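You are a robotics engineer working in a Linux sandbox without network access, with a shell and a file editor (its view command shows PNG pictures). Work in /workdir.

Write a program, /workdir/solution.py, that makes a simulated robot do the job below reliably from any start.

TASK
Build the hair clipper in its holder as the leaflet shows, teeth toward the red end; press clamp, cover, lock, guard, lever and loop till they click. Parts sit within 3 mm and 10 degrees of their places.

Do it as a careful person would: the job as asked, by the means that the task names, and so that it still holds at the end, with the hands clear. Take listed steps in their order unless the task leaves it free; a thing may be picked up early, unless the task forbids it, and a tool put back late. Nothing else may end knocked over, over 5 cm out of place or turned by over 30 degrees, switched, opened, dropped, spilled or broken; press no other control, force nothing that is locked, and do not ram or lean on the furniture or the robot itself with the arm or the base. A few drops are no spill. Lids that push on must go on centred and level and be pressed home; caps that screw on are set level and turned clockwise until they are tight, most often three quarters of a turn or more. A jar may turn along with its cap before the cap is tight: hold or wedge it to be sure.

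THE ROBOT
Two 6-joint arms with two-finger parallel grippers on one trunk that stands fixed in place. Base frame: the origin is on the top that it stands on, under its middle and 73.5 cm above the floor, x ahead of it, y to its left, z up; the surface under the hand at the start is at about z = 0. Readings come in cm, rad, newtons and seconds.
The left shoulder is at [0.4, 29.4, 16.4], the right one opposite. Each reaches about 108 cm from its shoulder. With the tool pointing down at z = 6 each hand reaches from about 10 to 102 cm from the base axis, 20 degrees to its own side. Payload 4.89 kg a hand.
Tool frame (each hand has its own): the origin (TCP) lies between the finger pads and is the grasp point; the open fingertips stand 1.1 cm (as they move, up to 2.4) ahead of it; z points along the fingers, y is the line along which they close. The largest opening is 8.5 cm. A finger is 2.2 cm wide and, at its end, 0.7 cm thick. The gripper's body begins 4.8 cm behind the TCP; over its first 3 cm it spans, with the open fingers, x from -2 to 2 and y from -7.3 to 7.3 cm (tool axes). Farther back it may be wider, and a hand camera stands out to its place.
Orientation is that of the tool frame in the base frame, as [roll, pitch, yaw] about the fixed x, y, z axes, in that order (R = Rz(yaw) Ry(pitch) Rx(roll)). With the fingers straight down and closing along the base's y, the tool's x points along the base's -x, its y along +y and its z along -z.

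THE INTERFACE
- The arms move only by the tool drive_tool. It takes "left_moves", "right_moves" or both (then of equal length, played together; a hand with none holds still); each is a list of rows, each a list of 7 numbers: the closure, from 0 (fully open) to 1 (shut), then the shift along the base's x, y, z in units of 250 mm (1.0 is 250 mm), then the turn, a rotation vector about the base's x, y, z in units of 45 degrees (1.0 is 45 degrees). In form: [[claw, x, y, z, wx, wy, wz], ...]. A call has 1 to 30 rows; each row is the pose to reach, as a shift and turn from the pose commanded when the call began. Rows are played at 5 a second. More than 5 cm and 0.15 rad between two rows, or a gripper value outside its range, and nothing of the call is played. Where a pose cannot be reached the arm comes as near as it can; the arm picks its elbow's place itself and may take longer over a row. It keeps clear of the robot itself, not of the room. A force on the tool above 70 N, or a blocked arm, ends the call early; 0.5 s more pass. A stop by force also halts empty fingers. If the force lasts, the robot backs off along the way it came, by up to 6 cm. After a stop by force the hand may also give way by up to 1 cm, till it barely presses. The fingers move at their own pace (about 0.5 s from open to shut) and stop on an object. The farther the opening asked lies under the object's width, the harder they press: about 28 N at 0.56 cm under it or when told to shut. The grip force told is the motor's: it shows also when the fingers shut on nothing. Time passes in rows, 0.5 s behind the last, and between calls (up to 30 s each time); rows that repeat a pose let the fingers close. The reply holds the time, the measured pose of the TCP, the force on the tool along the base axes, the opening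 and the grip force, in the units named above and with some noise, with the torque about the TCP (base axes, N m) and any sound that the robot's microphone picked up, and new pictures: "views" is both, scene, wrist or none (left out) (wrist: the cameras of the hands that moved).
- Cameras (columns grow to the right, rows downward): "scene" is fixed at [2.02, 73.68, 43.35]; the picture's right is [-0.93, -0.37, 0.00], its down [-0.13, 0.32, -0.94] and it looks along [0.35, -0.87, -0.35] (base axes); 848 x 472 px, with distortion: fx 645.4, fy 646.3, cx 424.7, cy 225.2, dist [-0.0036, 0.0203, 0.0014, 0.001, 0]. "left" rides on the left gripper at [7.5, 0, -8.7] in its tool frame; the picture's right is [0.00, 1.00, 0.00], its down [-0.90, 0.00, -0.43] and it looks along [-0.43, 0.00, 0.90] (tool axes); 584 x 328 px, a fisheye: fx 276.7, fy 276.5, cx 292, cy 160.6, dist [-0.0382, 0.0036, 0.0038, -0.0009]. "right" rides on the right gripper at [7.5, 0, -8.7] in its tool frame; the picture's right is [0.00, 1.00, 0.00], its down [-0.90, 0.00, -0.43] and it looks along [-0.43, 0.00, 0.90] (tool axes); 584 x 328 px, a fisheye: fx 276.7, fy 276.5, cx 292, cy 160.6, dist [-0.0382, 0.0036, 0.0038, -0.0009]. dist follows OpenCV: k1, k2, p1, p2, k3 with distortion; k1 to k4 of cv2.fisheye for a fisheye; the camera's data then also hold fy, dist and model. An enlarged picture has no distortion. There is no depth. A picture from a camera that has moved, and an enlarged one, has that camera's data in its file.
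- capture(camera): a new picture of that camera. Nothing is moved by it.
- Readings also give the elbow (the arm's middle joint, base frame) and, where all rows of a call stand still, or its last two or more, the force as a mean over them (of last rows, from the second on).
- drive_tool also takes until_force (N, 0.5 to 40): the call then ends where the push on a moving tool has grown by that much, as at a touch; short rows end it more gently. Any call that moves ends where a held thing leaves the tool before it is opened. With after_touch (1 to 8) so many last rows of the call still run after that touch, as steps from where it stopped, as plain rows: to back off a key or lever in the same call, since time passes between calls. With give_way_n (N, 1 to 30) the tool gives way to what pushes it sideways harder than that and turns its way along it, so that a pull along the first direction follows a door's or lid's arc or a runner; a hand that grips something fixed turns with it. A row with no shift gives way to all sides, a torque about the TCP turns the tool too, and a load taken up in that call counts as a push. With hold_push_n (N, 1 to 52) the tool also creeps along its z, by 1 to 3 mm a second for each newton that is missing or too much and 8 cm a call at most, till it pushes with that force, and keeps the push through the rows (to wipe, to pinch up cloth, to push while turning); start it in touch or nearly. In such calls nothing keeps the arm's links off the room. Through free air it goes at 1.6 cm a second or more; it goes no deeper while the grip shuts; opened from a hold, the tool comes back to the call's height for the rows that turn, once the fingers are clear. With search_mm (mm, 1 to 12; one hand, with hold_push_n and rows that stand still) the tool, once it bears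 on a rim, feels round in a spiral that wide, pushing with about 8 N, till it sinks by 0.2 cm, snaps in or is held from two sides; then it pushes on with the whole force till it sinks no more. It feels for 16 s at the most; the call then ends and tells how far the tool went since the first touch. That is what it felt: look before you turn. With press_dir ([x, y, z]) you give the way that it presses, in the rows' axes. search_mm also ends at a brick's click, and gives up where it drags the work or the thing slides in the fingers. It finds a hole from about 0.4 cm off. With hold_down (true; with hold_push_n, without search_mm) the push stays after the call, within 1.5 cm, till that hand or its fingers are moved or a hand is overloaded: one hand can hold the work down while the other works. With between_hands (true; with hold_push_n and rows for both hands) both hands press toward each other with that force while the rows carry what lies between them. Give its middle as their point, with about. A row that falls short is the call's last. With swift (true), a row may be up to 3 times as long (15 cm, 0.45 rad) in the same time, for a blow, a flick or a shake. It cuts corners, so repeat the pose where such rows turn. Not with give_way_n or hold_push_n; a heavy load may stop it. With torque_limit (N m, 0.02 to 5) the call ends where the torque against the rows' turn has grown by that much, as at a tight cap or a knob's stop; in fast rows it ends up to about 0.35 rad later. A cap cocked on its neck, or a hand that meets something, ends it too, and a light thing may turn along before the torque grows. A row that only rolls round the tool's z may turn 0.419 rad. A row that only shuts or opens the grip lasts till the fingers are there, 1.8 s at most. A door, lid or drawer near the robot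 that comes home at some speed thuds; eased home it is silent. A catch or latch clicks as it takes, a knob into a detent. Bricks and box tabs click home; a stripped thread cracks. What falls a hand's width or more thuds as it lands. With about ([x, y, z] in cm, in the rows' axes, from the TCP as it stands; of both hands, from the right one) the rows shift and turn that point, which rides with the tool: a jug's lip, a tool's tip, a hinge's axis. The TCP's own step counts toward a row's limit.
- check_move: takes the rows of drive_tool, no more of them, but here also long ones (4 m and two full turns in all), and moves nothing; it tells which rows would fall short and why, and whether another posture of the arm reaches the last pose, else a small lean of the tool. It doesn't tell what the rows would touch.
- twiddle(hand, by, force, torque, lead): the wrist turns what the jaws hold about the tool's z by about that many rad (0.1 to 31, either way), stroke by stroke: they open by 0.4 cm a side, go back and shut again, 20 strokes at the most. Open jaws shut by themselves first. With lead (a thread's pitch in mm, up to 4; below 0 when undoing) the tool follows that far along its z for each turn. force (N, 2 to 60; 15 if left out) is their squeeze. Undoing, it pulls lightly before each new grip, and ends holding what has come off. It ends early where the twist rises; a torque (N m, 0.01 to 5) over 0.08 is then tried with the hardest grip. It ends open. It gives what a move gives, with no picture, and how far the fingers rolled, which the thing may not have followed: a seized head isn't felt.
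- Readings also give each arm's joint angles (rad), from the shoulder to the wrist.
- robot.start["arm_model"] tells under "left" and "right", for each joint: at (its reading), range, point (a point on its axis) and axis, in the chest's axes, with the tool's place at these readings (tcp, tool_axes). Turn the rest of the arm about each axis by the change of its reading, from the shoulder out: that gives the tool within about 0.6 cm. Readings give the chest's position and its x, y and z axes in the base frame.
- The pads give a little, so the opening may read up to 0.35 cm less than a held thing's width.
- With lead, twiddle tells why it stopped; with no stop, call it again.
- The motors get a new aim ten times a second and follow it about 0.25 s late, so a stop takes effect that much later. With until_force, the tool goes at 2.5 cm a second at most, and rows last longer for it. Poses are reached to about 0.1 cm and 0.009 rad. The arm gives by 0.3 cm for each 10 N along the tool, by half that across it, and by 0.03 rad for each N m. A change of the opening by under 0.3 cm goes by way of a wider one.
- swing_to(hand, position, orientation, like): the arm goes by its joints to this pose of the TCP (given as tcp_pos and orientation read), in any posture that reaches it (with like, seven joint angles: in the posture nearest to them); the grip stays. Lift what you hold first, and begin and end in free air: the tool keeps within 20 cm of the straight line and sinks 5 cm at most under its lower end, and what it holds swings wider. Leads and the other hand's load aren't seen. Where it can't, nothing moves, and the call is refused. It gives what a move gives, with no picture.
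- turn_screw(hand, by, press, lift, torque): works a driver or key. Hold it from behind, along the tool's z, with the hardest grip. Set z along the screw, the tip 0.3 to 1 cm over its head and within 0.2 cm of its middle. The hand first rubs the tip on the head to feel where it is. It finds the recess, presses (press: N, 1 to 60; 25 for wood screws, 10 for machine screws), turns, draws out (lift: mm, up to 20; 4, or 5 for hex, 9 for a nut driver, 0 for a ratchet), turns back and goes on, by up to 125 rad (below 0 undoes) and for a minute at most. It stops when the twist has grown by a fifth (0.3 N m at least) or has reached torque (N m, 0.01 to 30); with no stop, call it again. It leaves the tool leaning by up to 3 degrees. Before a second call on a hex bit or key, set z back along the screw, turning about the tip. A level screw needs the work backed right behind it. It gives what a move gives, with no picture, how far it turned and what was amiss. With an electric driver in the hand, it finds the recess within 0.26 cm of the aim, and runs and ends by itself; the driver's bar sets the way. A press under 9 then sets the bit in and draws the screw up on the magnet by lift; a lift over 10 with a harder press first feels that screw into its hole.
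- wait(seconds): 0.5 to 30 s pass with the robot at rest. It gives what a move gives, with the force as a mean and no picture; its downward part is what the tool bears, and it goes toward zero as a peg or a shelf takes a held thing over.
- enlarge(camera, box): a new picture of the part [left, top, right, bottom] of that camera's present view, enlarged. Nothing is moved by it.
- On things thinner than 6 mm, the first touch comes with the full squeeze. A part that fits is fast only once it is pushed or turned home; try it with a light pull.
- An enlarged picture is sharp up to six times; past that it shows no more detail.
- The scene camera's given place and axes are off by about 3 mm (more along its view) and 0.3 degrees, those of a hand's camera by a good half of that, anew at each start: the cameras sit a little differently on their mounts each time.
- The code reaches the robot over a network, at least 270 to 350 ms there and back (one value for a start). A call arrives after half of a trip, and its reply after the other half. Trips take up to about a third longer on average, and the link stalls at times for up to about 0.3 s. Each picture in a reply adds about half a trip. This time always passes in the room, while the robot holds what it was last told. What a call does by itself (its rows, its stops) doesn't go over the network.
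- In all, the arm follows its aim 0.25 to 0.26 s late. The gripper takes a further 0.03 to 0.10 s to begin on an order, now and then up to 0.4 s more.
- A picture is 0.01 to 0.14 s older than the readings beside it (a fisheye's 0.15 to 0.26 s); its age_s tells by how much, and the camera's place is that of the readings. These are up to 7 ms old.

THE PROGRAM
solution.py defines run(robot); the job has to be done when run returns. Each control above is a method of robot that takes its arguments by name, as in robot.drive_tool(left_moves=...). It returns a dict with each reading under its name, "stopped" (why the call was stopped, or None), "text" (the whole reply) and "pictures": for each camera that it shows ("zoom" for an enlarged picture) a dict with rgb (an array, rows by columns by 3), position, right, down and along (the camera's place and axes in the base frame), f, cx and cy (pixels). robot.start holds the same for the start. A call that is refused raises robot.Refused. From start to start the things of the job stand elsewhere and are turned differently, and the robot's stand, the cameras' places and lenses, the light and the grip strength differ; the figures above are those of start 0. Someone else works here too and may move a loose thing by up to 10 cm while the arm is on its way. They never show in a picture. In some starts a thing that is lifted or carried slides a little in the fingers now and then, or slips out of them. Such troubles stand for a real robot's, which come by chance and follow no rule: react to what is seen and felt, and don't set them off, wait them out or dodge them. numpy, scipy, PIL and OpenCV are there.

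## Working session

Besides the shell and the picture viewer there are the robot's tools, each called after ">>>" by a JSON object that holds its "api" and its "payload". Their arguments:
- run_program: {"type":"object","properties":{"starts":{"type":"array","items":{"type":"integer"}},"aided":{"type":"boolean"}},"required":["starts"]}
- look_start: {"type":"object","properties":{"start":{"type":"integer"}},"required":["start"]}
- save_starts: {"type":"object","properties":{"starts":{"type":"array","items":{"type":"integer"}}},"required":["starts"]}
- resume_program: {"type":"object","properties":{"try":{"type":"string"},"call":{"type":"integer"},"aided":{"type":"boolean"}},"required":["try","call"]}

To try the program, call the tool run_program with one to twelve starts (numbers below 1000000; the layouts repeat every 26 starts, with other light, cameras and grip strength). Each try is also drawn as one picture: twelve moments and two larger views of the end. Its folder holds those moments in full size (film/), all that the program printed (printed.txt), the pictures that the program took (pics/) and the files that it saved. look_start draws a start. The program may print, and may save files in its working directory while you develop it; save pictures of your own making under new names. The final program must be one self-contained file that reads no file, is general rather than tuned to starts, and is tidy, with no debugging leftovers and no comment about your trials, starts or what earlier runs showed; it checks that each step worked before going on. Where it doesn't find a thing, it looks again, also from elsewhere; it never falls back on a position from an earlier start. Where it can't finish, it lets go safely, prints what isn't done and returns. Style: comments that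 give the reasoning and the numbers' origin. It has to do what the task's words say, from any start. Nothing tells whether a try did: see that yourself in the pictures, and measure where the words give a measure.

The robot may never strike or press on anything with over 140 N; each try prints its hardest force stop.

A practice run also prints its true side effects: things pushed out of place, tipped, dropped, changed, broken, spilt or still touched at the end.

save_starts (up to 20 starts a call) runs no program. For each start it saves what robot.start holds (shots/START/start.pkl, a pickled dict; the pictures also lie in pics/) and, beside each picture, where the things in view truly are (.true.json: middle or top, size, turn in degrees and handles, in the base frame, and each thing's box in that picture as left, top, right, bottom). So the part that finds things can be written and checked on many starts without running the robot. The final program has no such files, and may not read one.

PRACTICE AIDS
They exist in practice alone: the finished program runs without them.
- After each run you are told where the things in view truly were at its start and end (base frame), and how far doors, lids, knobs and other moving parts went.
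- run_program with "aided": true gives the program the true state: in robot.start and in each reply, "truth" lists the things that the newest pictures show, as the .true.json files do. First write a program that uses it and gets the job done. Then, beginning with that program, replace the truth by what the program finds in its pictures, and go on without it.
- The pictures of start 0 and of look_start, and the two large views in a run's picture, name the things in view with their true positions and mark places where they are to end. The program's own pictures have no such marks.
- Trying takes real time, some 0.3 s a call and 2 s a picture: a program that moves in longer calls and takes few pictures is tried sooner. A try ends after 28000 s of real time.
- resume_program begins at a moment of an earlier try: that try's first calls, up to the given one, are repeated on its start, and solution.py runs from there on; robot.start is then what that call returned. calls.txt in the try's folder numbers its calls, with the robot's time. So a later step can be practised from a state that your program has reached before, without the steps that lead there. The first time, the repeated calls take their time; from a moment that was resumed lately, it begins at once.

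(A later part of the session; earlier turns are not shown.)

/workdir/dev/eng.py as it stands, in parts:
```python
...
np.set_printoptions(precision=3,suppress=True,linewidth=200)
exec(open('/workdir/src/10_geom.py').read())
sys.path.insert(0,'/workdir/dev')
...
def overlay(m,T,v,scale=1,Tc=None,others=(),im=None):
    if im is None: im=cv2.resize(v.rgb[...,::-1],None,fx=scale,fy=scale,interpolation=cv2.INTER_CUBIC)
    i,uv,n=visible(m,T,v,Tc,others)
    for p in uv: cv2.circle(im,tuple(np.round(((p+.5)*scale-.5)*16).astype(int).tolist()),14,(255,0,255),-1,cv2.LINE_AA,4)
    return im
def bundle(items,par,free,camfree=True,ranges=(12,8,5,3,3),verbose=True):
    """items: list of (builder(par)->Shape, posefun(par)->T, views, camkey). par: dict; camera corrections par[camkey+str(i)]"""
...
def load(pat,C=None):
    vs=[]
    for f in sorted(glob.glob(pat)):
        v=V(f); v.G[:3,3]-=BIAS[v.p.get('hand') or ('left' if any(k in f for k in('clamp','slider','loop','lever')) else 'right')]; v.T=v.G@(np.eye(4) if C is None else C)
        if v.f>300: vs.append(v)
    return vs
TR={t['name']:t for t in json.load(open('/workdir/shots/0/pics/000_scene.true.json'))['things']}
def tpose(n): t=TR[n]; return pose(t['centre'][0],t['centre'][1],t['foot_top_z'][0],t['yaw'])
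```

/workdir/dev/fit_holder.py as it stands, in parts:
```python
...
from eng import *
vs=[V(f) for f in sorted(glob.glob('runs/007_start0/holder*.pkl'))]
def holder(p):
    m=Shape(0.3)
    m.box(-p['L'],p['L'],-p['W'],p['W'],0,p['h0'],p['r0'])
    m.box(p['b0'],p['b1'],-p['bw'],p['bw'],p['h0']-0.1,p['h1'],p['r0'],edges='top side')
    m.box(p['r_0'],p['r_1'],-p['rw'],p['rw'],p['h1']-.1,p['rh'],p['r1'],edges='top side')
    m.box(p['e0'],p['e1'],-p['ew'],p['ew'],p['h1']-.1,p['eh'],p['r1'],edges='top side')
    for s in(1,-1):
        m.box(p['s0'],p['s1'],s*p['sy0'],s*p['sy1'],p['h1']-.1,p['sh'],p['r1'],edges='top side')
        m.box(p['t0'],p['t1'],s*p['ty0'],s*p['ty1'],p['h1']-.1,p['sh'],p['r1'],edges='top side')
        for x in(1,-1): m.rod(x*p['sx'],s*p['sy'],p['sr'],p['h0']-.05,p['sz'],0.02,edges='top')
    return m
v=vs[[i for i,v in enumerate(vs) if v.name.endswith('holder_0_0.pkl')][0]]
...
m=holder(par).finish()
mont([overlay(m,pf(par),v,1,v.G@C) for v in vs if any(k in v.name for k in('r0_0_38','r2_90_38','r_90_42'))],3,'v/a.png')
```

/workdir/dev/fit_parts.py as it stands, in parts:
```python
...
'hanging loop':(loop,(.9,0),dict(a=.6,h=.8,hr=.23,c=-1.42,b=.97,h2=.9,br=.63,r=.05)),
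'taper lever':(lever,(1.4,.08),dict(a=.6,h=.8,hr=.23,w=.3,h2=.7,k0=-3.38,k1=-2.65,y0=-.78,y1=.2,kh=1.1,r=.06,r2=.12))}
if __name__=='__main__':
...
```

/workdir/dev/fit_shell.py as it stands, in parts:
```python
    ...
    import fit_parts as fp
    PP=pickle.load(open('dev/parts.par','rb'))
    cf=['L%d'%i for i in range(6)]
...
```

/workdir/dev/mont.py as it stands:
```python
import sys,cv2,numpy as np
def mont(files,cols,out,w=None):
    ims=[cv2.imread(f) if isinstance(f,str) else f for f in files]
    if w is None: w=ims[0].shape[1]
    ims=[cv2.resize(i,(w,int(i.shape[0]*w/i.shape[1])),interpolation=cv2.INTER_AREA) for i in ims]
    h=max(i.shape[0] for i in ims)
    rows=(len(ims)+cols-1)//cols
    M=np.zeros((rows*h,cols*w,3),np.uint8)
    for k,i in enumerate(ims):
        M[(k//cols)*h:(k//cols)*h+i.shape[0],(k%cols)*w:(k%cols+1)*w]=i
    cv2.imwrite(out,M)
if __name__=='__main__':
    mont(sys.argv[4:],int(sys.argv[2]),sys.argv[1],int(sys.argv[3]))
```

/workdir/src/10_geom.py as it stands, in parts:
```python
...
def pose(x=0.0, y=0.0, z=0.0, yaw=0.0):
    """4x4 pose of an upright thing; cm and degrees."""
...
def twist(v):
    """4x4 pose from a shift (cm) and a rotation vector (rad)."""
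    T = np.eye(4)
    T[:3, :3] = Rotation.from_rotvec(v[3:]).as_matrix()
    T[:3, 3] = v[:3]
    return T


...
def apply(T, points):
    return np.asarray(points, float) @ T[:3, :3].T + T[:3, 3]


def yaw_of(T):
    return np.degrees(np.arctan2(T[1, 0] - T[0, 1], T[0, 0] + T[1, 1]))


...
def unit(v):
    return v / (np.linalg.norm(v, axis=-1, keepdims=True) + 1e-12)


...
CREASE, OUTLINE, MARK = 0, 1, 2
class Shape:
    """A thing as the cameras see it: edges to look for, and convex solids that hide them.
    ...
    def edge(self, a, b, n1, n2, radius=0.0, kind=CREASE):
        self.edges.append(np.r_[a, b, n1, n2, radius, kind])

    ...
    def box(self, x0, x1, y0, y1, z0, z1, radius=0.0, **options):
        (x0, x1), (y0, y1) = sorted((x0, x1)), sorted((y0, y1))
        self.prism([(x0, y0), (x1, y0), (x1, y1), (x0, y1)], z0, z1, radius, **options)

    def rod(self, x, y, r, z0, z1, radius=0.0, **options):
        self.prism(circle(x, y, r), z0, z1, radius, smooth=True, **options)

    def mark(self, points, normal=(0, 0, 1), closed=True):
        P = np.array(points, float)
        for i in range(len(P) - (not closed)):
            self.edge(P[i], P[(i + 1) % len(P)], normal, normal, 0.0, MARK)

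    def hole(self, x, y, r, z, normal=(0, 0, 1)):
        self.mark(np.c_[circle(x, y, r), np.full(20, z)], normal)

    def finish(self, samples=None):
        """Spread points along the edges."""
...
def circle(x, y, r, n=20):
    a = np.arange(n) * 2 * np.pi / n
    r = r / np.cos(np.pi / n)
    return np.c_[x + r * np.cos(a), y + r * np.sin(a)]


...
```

View /workdir/v/a.png

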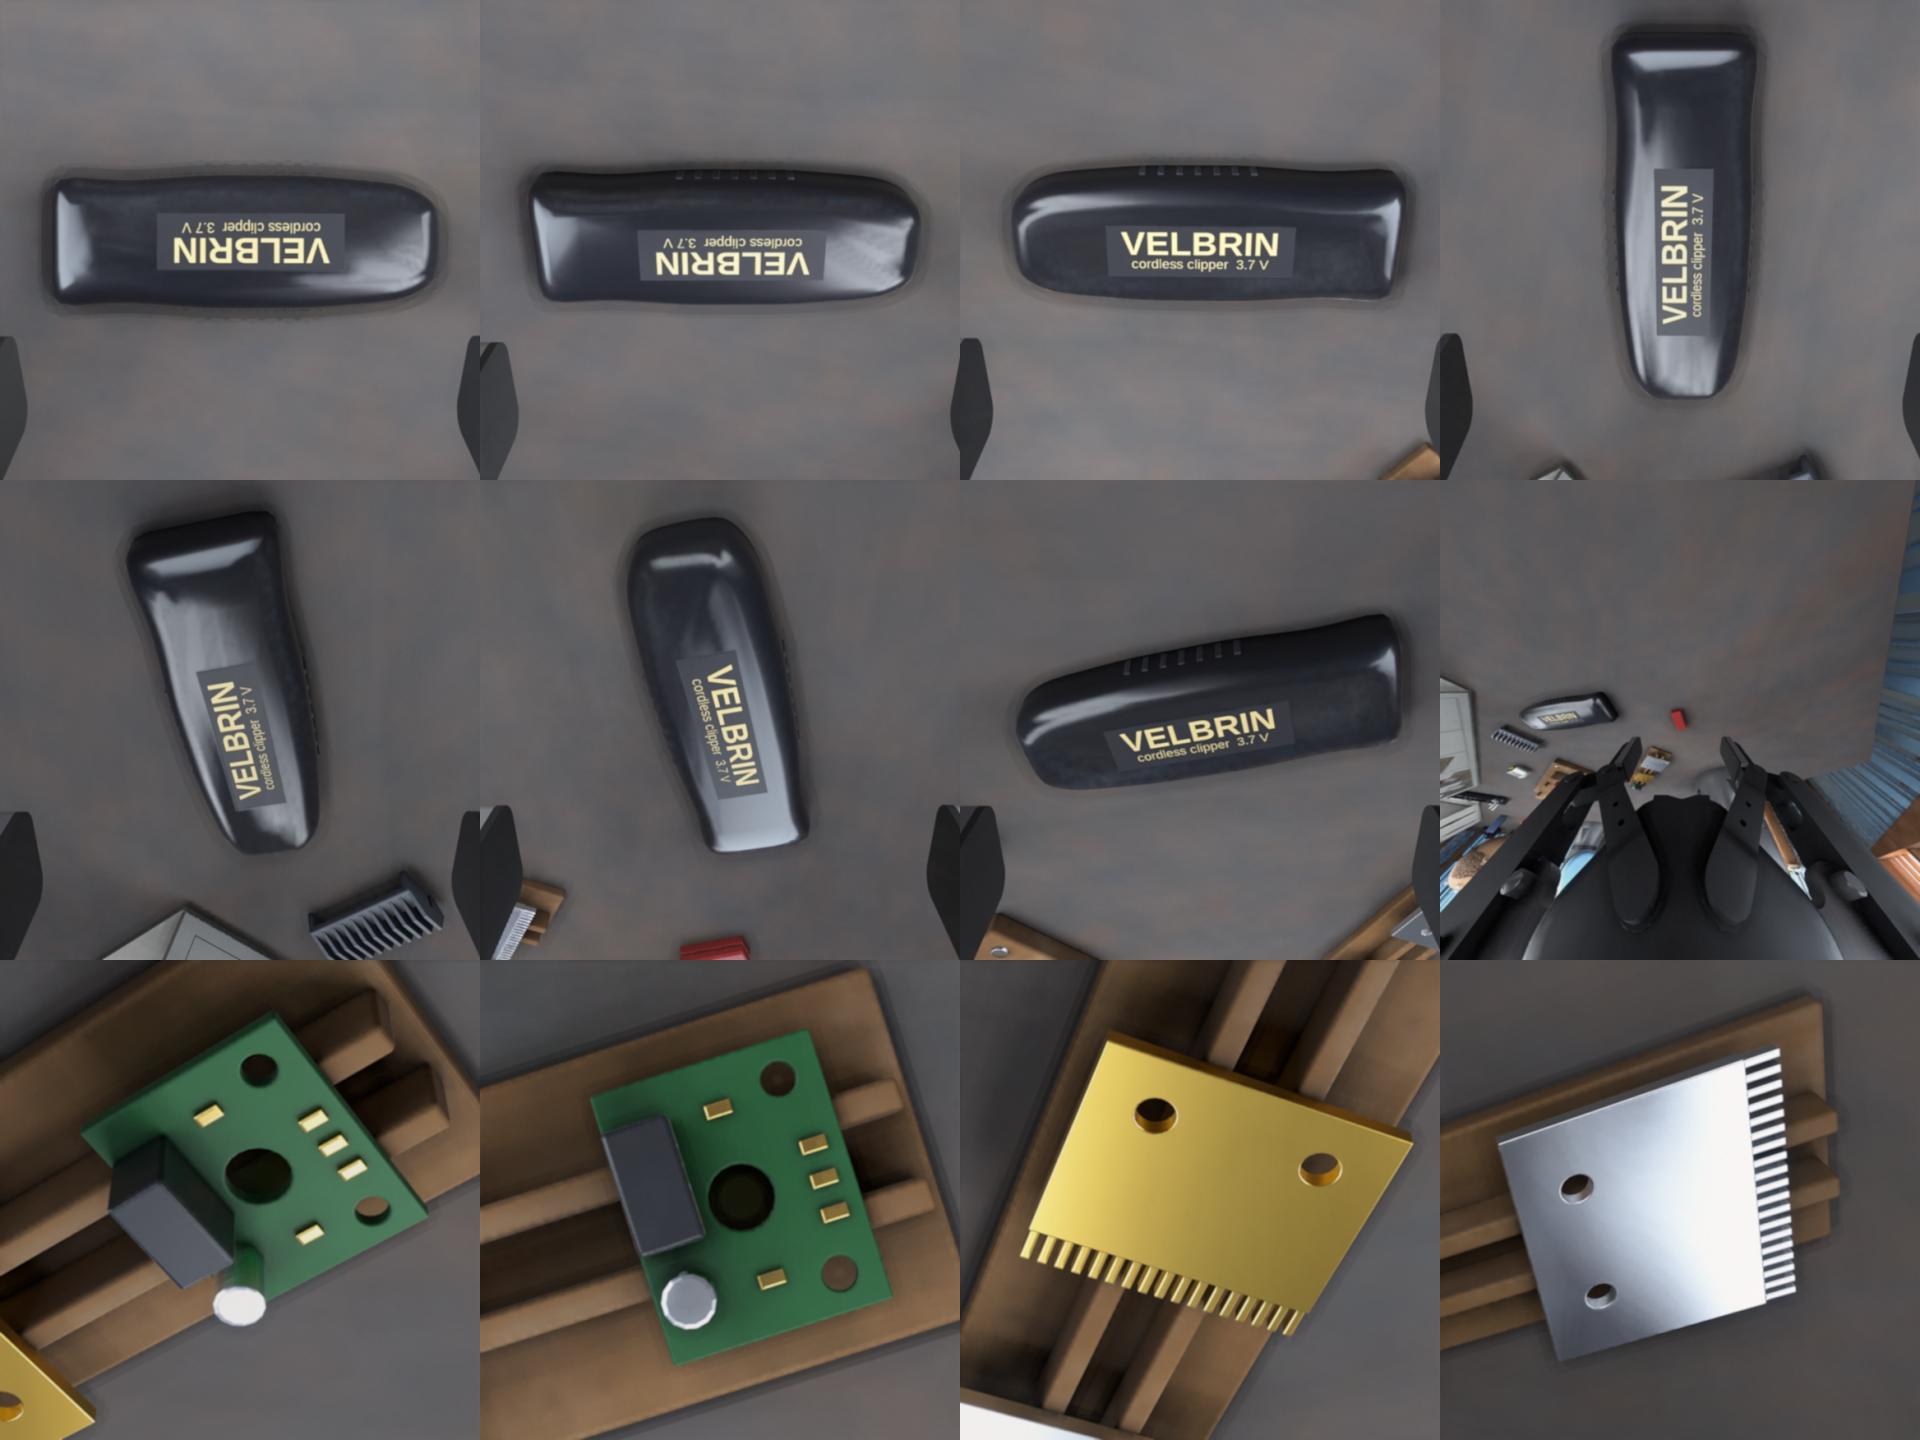

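```bash
cd /workdir && python - <<'E'
import re
s=open('src/10_geom.py').read()
s=s.replace('''    def mark(self, points''','''    def loft(self, rings):
        """A smooth skin over counter-clockwise rings, from the bottom up; only its outline shows."""
        R = np.array(rings, float)
        faces = unit(np.cross(np.roll(R, -1, 1)[:-1] - R[1:], np.roll(R, -1, 1)[1:] - R[:-1]))
        faces = np.concatenate([np.tile([0, 0, -1.0], (1, R.shape[1], 1)), faces,
                                np.tile([0, 0, 1.0], (1, R.shape[1], 1))])
        for k, i in np.ndindex(R.shape[:2]):
            self.edge(R[k, i], R[k, (i + 1) % R.shape[1]], faces[k, i], faces[k + 1, i], kind=OUTLINE)
            if k:
                self.edge(R[k - 1, i], R[k, i], faces[k, i - 1], faces[k, i], kind=OUTLINE)
        self.corners.append(R.reshape(-1, 3))

    def mark(self, points''')
open('src/10_geom.py','w').write(s)
E
cat > dev/fit_cover.py <<'E'
import sys;sys.path.insert(0,'dev')
from eng import *
RIM=np.array([[-6.99,.91],[-6.76,1.41],[-6.22,1.76],[-5.51,2.0],[-4.5,2.1],[-3,2.23],[-1.5,2.26],[0,2.27],[1,2.25],[2,2.18],[3.5,2.09],[4.5,2.15],[5.2,2.2],[5.71,2.12],[5.89,1.85]])
ZS=[0,.25,.5,.7,.87,1.0]
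def cover(p):
    m=Shape(.2); O=RIM+np.array([[p.get('rx%d'%i,0),p.get('ry%d'%i,0)] for i in range(len(RIM))]); O=np.vstack([O*[1,-1],O[::-1]])
    rings=[]
    for k,f in enumerate(ZS):
        x=np.interp(O[:,0],[-7.2,-4.5,4.5,6.1],[-7.2+p.get('t%d'%k,0),-4.5+p.get('t%d'%k,0)*.3,4.5,6.1-p.get('f%d'%k,0)])
        h=np.interp(x,[-7,-5,-2,2,4,6],[p['h0'],p['h1'],p['h2'],p['h3'],p['h4'],p['h5']])
        rings.append(np.c_[x,O[:,1]*(1-p.get('d%d'%k,0)),h*f])
    m.loft(rings)
    m.mark([(p['l0'],-p['lw'],p['lz']),(p['l1'],-p['lw'],p['lz']),(p['l1'],p['lw'],p['lz']),(p['l0'],p['lw'],p['lz'])])
    return m
if __name__=='__main__':
    CR=pickle.load(open('dev/holder.par','rb')); cam={'R%d'%i:CR['R%d'%i] for i in range(6)}
    T=tpose('clipper cover')@pose(.57)
    vs=load('runs/007_start0/cover*.pkl')+load('runs/006_start0/clipper-cover*.pkl')
    p0=dict(h0=1.7,h1=1.9,h2=2,h3=2,h4=1.9,h5=1.8,l0=-3.85,l1=2.2,lw=.9,lz=2.02)
    for k,(d,t) in enumerate(zip([.01,.05,.13,.27,.6],[.02,.08,.2,.45,1.0])): p0.update({'d%d'%(k+1):d,'t%d'%(k+1):t,'f%d'%(k+1):t*.6})
    par=dict(p0,X=T[0,3],Y=T[1,3],A=yaw_of(T),**cam); pf=lambda p:pose(p['X'],p['Y'],0,p['A'])
    par=bundle([(cover,pf,vs,'R')],par,['X','Y','A','l0','l1','lw','lz'],ranges=(10,6))
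    par=bundle([(cover,pf,vs,'R')],par,['X','Y','A']+list(p0),ranges=(10,6,4,3))
    print({k:round(float(x),3) for k,x in par.items()}); pickle.dump(par,open('dev/cover.par','wb'))
    C=twist(np.array([par['R%d'%i] for i in range(6)])); m=cover(par).finish(); print(apply(pf(par),m.middle),TR['clipper cover']['centre'])
    mont([overlay(m,pf(par),v,1,v.G@C) for v in vs[:6]],3,'v/a.png')
E
time python dev/fit_cover.py
```

```text
rng 10 med 1.348 2277
rng 6 med 0.702 2184
rng 10 med 0.535 2297
rng 6 med 0.292 3212
rng 4 med 0.257 2333
rng 3 med 0.244 2361
{'h0': 2.191, 'h1': 1.921, 'h2': 1.968, 'h3': 1.927, 'h4': 1.921, 'h5': 1.892, 'l0': -3.748, 'l1': 2.252, 'lw': 0.901, 'lz': 1.99, 'd1': 0.019, 't1': 0.014, 'f1': 0.056, 'd2': 0.018, 't2': 0.005, 'f2': -0.04, 'd3': 0.042, 't3': 0.186, 'f3': 0.247, 'd4': 0.129, 't4': 0.528, 'f4': 0.463, 'd5': 0.743, 't5': 1.0, 'f5': 0.729, 'X': 40.825, 'Y': -37.306, 'A': -123.312, 'R0': -0.076, 'R1': -0.012, 'R2': 0.078, 'R3': -0.002, 'R4': -0.004, 'R5': 0.002}
[ 41.118 -36.861   1.031] [41.1, -36.8, 1.0]
real	0m14.918s
user	0m16.583s
sys	0m0.187s
```

View /workdir/v/a.png

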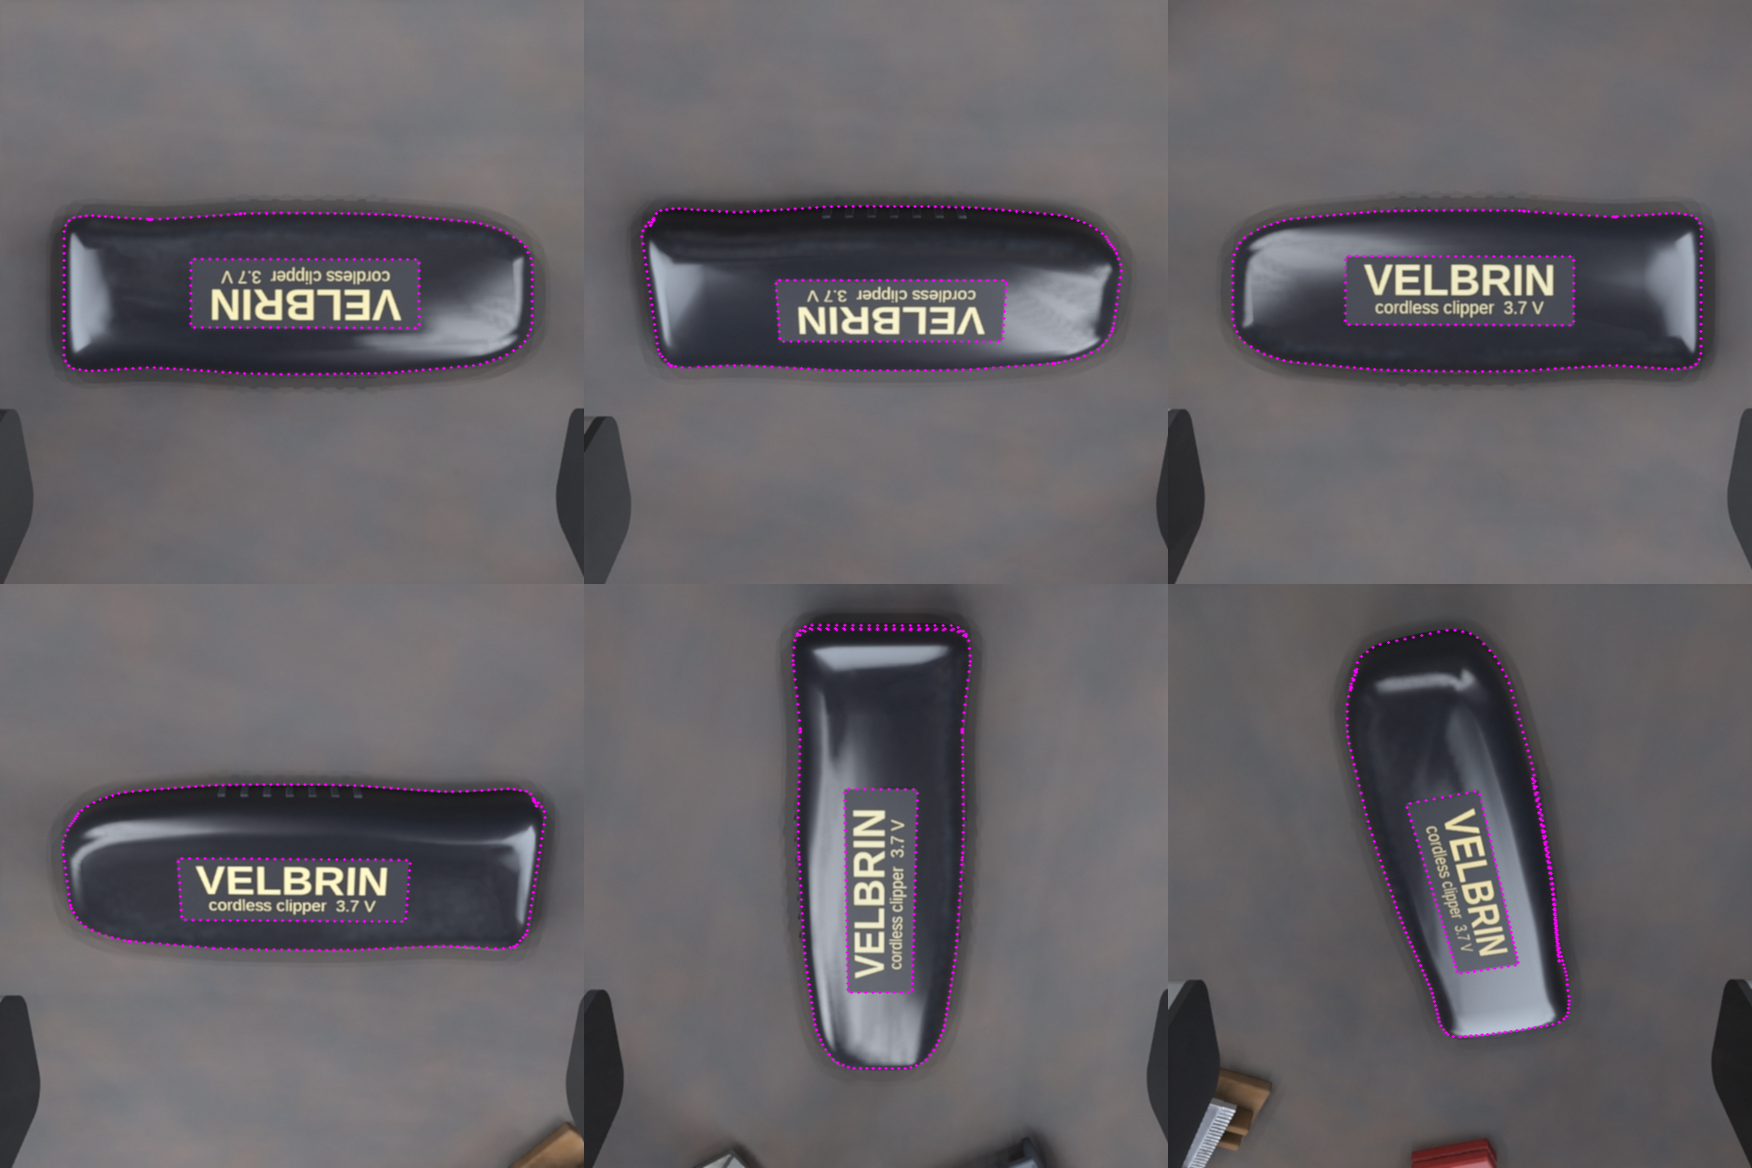

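```bash
cd /workdir && cat > dev/fit2.py <<'E'
import sys;sys.path.insert(0,'dev')
from eng import *
src=open('dev/fit_holder.py').read(); exec(src[src.index('def holder'):src.index('v=vs[[')])
vs=load('runs/007_start0/holder*.pkl')
par=pickle.load(open('dev/holder.par','rb')); par['sh']=3.9; par['y']+=.163; par['x']-=.017
par.update(s0=4.87,s1=6.3,t0=-3.5,t1=-2.1,sy0=2.38,ty0=2.4,sy1=3,ty1=3)
pf=lambda p:pose(p['x'],p['y'],0,p['yaw'])
free=[k for k in par if k not in('r0','r1')]
par=bundle([(holder,pf,vs,'R')],par,free,ranges=(8,5,3))
print({k:round(float(x),3) for k,x in par.items()}); pickle.dump(par,open('dev/holder2.par','wb'))
C=twist(np.array([par['R%d'%i] for i in range(6)])); m=holder(par).finish()
I=[overlay(m,pf(par),v,1,v.G@C) for v in vs if any(k in v.name for k in('r0_0_38','r2_90_38','r2_0_38'))]
def rest(p):
    m=Shape(.2); m.box(-p['l'],p['l'],-p['w'],p['w'],0,p['h'],.08)
    for s in(1,-1): m.box(-p['rl'],p['rl'],s*p['y0'],s*p['y1'],p['h']-.1,1.4,.05,edges='top side')
    return m
T=tpose('ribbed rest'); vs=load('runs/006_start0/circuit*.pkl')+load('runs/006_start0/steel*.pkl')
q=dict(l=9,w=2.2,h=.5,rl=8.8,y0=.3,y1=.75,x=T[0,3],y=T[1,3],yaw=-73,**{k:v for k,v in par.items() if k[0]=='R'})
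q=bundle([(rest,pf,vs,'R')],q,['l','w','h','rl','y0','y1','x','y','yaw'],ranges=(25,15,8,5))
print({k:round(float(x),3) for k,x in q.items()}); m=rest(q).finish()
I+=[overlay(m,pf(q),v,1,v.G@C) for v in (vs[0],vs[3])]
def lever(p):
    m=Shape(.1); m.rod(0,0,p['a'],0,p['h'],p['r']); m.hole(0,0,p['hr'],p['h'])
    m.box(p['k0']+.1,-.4,p['w0'],p['w1'],0,p['h2'],p['r']); m.box(p['k0'],p['k1'],p['y0'],p['y1'],0,p['kh'],p['r2']); return m
q=pickle.load(open('dev/parts.par','rb'))['taper lever']; q.update(w0=-.38,w1=.22); vs=load('runs/006_start0/taper*.pkl')
q['A']=TR['taper lever']['yaw']
pf=lambda p:pose(p['X'],p['Y'],0,p['A'])
q=bundle([(lever,pf,vs,'L')],q,['X','Y','L0','L1','a','h','hr','w0','w1','h2','k0','k1','y0','y1','kh','r','r2'],ranges=(12,8,5,4))
print({k:round(float(x),3) for k,x in q.items()}); m=lever(q).finish(); C=twist(np.array([q.get('L%d'%i,0) for i in range(6)]))
I+=[overlay(m,pf(q),v,1,v.G@C) for v in (vs[0],vs[2],vs[4])]
mont(I,4,'v/a.png',480)
im=cv2.rotate(cv2.imread('runs/005_start0/panel15.png'),cv2.ROTATE_180)[210:400,40:490]
im2=cv2.rotate(cv2.imread('runs/005_start0/panel07.png'),cv2.ROTATE_180)[220:410,40:490]
cv2.imwrite('v/b.png',cv2.resize(np.clip(np.vstack([im,im2]).astype(float)*1.8,0,255).astype(np.uint8),None,fx=4,fy=4,interpolation=cv2.INTER_CUBIC))
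E
time python dev/fit2.py
```

```text
rng 8 med 0.336 9598
rng 5 med 0.31 9553
rng 3 med 0.298 9510
{'x': 34.991, 'y': -9.495, 'yaw': -89.93, 'L': 11.476, 'W': 4.48, 'h0': 1.155, 'r0': 0.093, 'b0': -9.175, 'b1': 8.357, 'bw': 2.973, 'h1': 2.955, 'r_0': 7.477, 'r_1': 8.275, 'rw': 1.573, 'rh': 3.841, 'r1': 0.032, 'e0': -9.081, 'e1': -8.379, 'ew': 1.154, 'eh': 3.623, 's0': 4.935, 's1': 6.265, 'sy0': 2.363, 'sy1': 2.951, 't0': -3.462, 't1': -2.13, 'ty0': 2.363, 'ty1': 2.951, 'sh': 3.849, 'sx': 10.404, 'sy': 3.301, 'sr': 0.401, 'sz': 1.328, 'R0': -0.074, 'R1': -0.008, 'R2': 0.066, 'R3': -0.002, 'R4': -0.004, 'R5': 0.002}
rng 25 med 1.973 1796
rng 15 med 1.143 1690
rng 8 med 0.795 1606
rng 5 med 0.665 1567
{'l': 9.0, 'w': 2.204, 'h': 0.478, 'rl': 8.791, 'y0': 0.416, 'y1': 0.781, 'x': 23.363, 'y': -31.355, 'yaw': -72.606, 'R0': -0.074, 'R1': -0.008, 'R2': 0.066, 'R3': -0.002, 'R4': -0.004, 'R5': 0.002}
rng 12 med 1.187 1019
rng 8 med 0.974 1034
rng 5 med 0.848 1029
rng 4 med 0.803 1013
{'a': 0.596, 'h': 0.856, 'hr': 0.235, 'w': 0.296, 'h2': 0.854, 'k0': -3.387, 'k1': -2.716, 'y0': -0.75, 'y1': 0.198, 'kh': 1.004, 'r': 0.108, 'r2': 0.127, 'X': 31.905, 'Y': 21.604, 'Z': 0.0, 'A': -147.0, 'R0': -0.076, 'R1': -0.012, 'R2': 0.078, 'R3': -0.002, 'R4': -0.004, 'R5': 0.002, 'L0': 0.039, 'L1': -0.01, 'w0': -0.389, 'w1': 0.193}
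real	0m21.802s
user	0m22.778s
sys	0m0.416s
```

View /workdir/v/a.png

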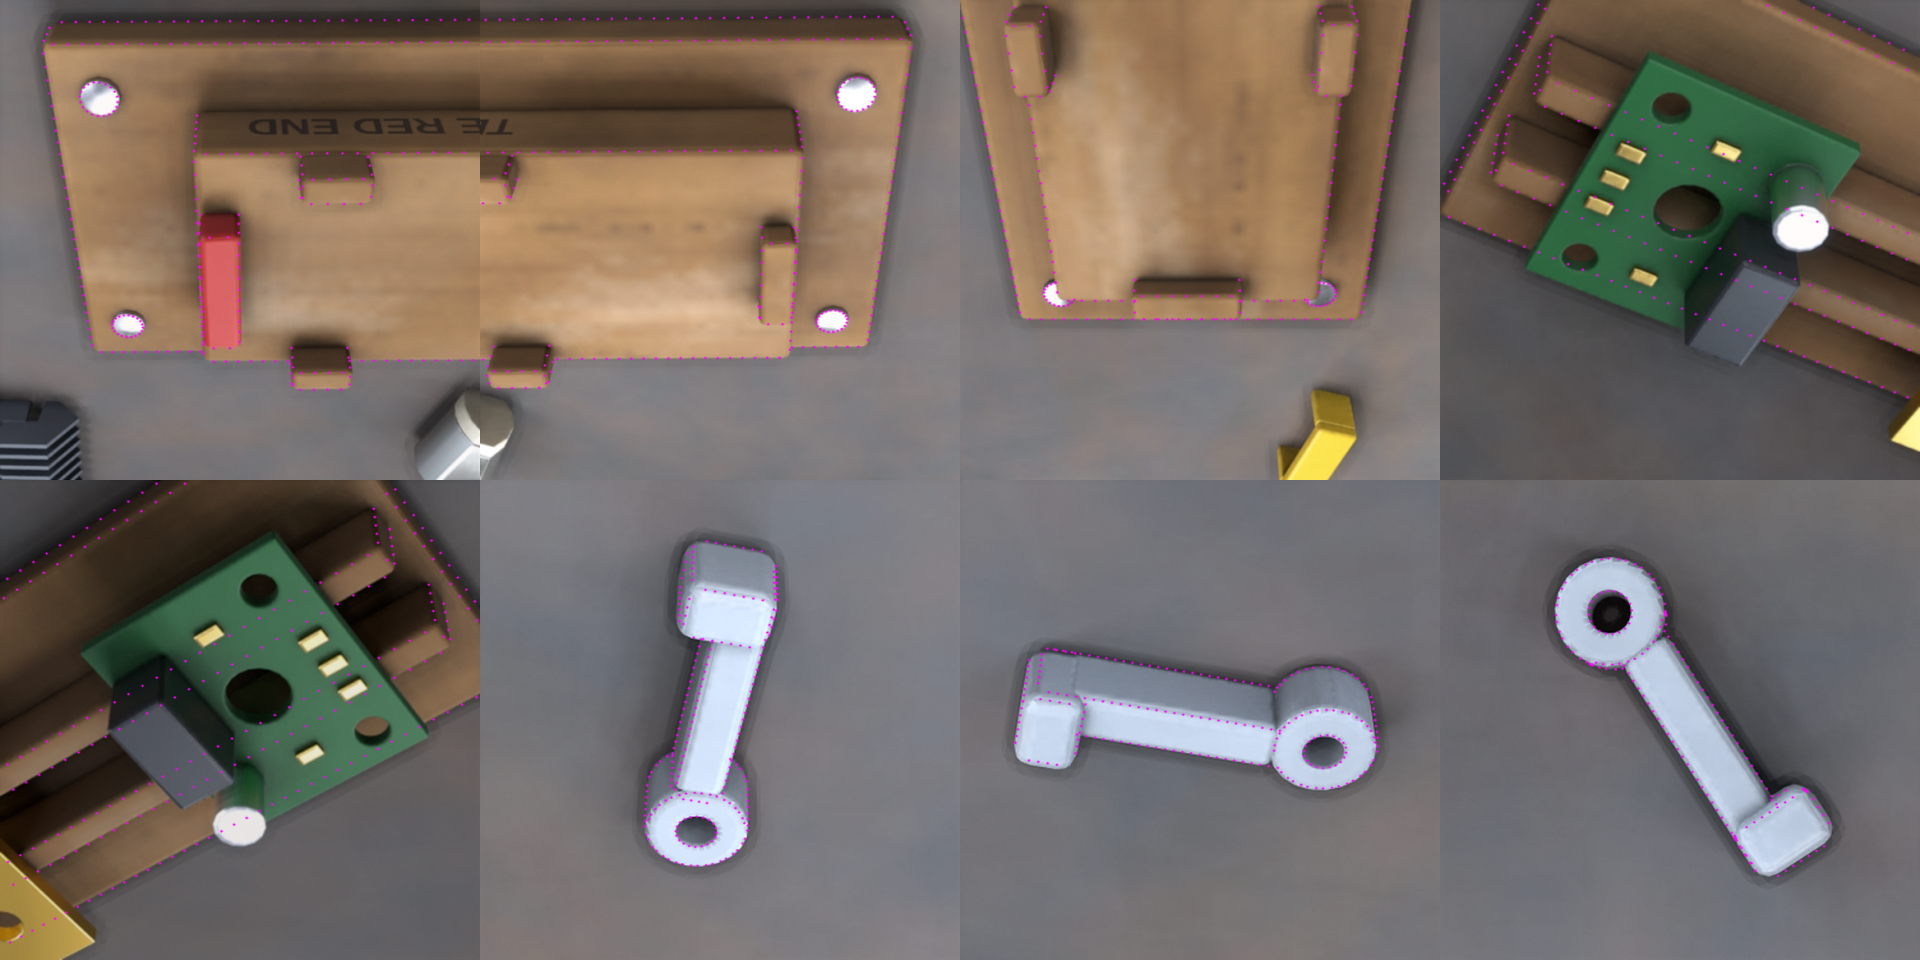

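View /workdir/v/b.png

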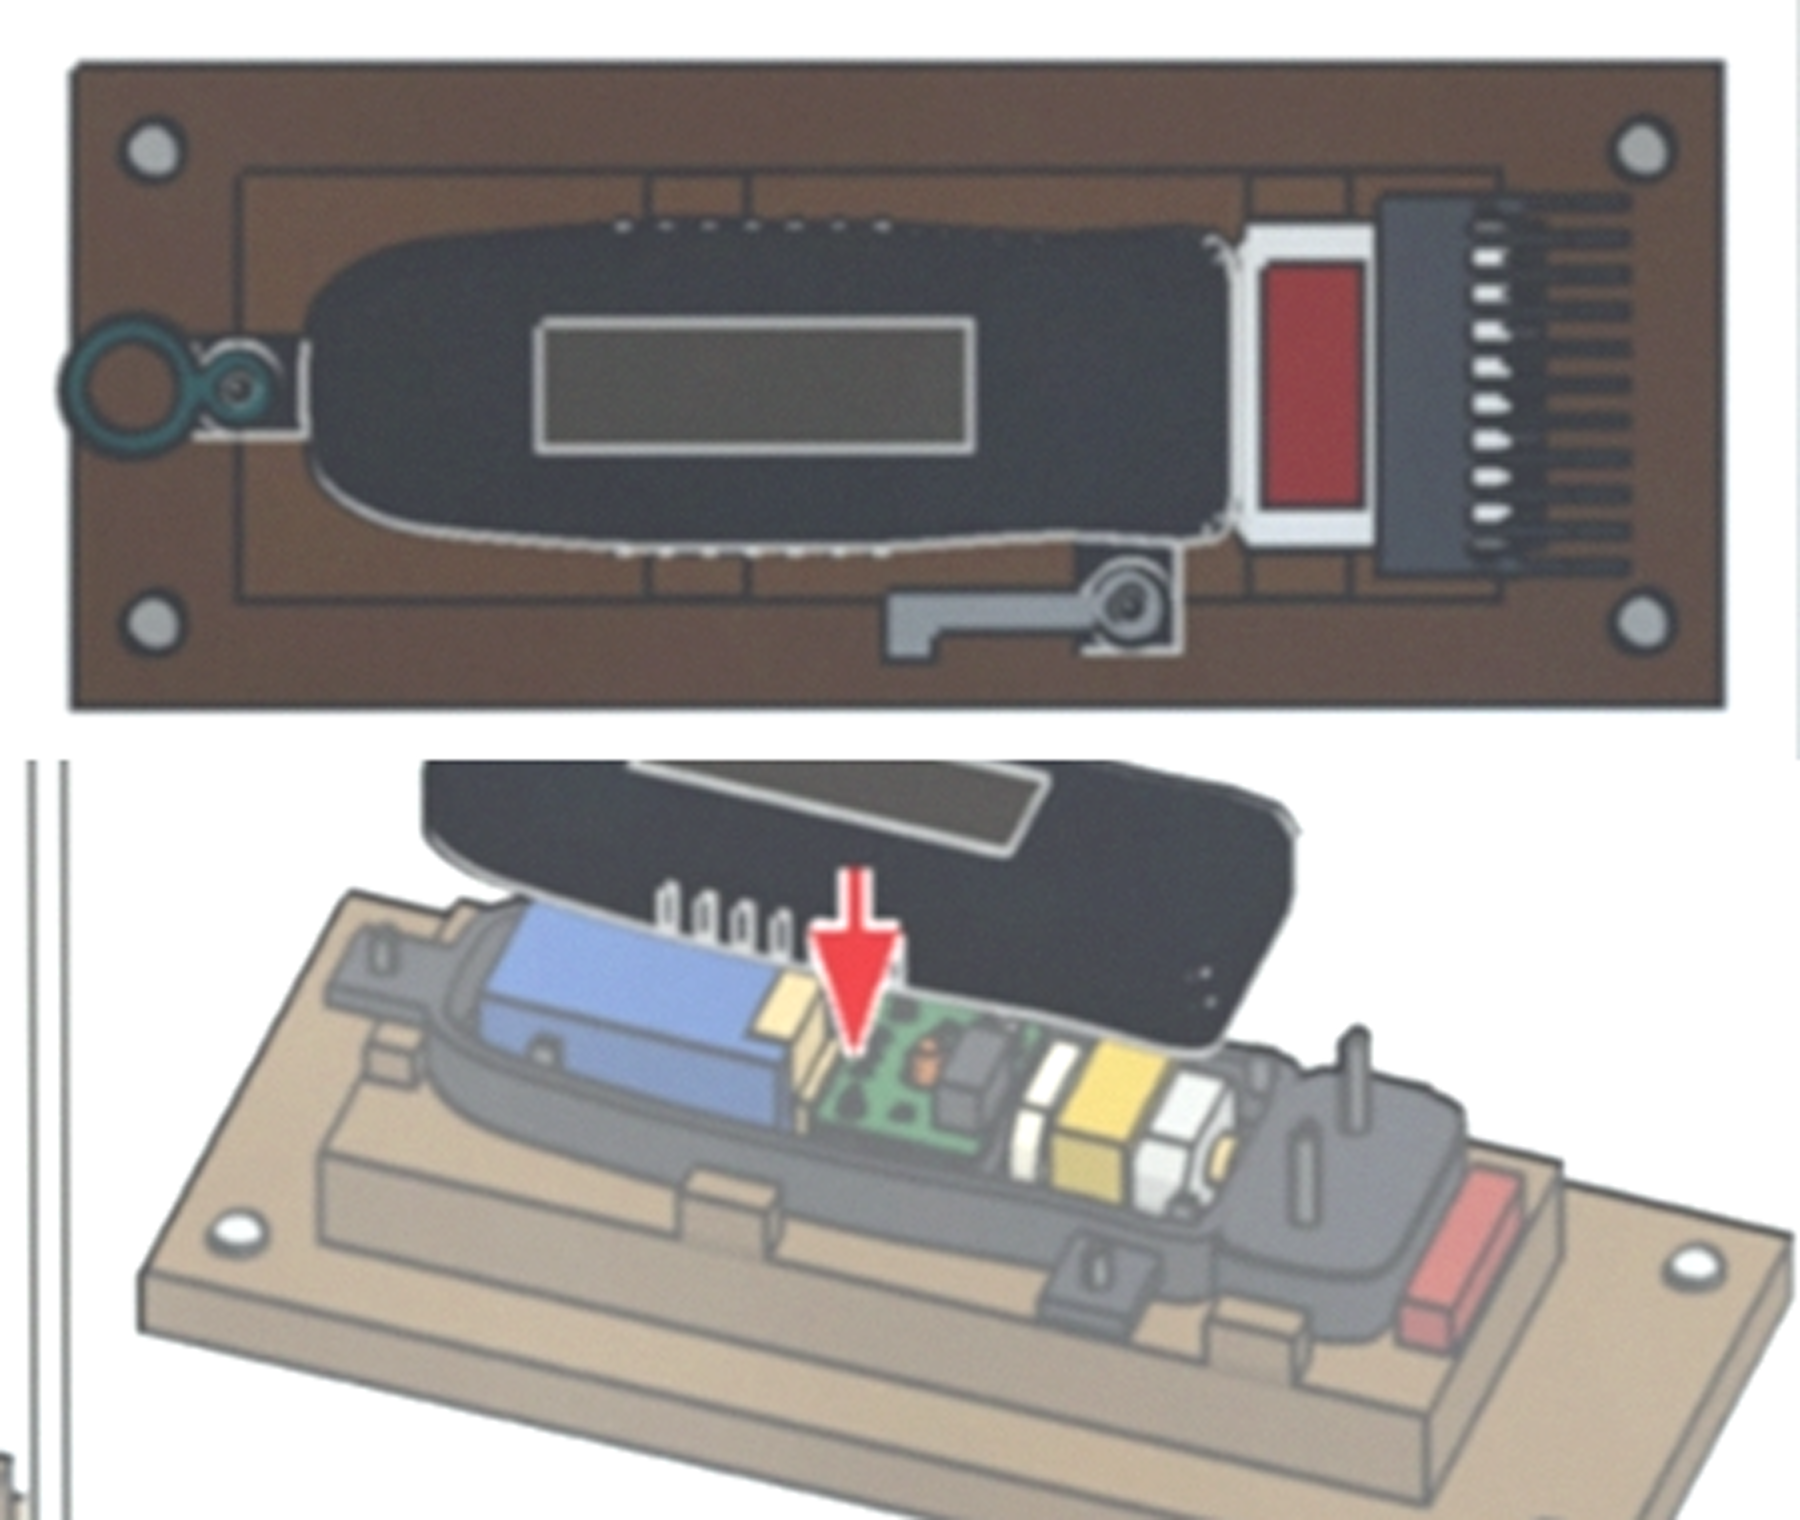

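```bash
cd /workdir && cat > dev/lay.py <<'E'
import json,glob,numpy as np,cv2,sys
sys.path.insert(0,'dev')
from mont import mont
def truth(s):
    T={}
    for f in sorted(glob.glob('shots/%d/pics/*.true.json'%s)):
        for t in json.load(open(f))['things']: T[t['name']]=t
    return T
if __name__=='__main__':
  I=[]
  for s in range(26):
    T=truth(s)
    if not T: continue
    im=np.full((330,480,3),40,np.uint8); k=3.3
    P=lambda x,y:(int(270-y*k),int(270-x*k))
    for c,r in(((0,0),4),((6,42),7.5),((6,-42),7.5)): cv2.circle(im,P(*c),int(r*k),(90,90,90),-1)
    for n,t in T.items():
        a=np.radians(t['yaw']); R=np.array([[np.cos(a),-np.sin(a)],[np.sin(a),np.cos(a)]])
        Q=np.array([[1,1],[1,-1],[-1,-1],[-1,1]])*np.array(t['size'][:2])/2@R.T+t['centre'][:2]
        cv2.polylines(im,[np.array([P(*q) for q in Q])],True,(0,255,255) if 'leaf' in n else (255,255,255))
        if 'plate' not in n or 'lock' in n: cv2.putText(im,n.split()[-1][:3] if 'guard' not in n else 'gua',P(t['centre'][0]+2,t['centre'][1]),0,.35,(0,255,0))
    cv2.putText(im,'%d (%d)'%(s,len(T)),(5,20),0,.6,(0,0,255),2); I.append(im)
  mont(I[:16],4,'v/a.png'); mont(I[16:],4,'v/b.png')
E
python dev/lay.py
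```

```text
(no output)
```

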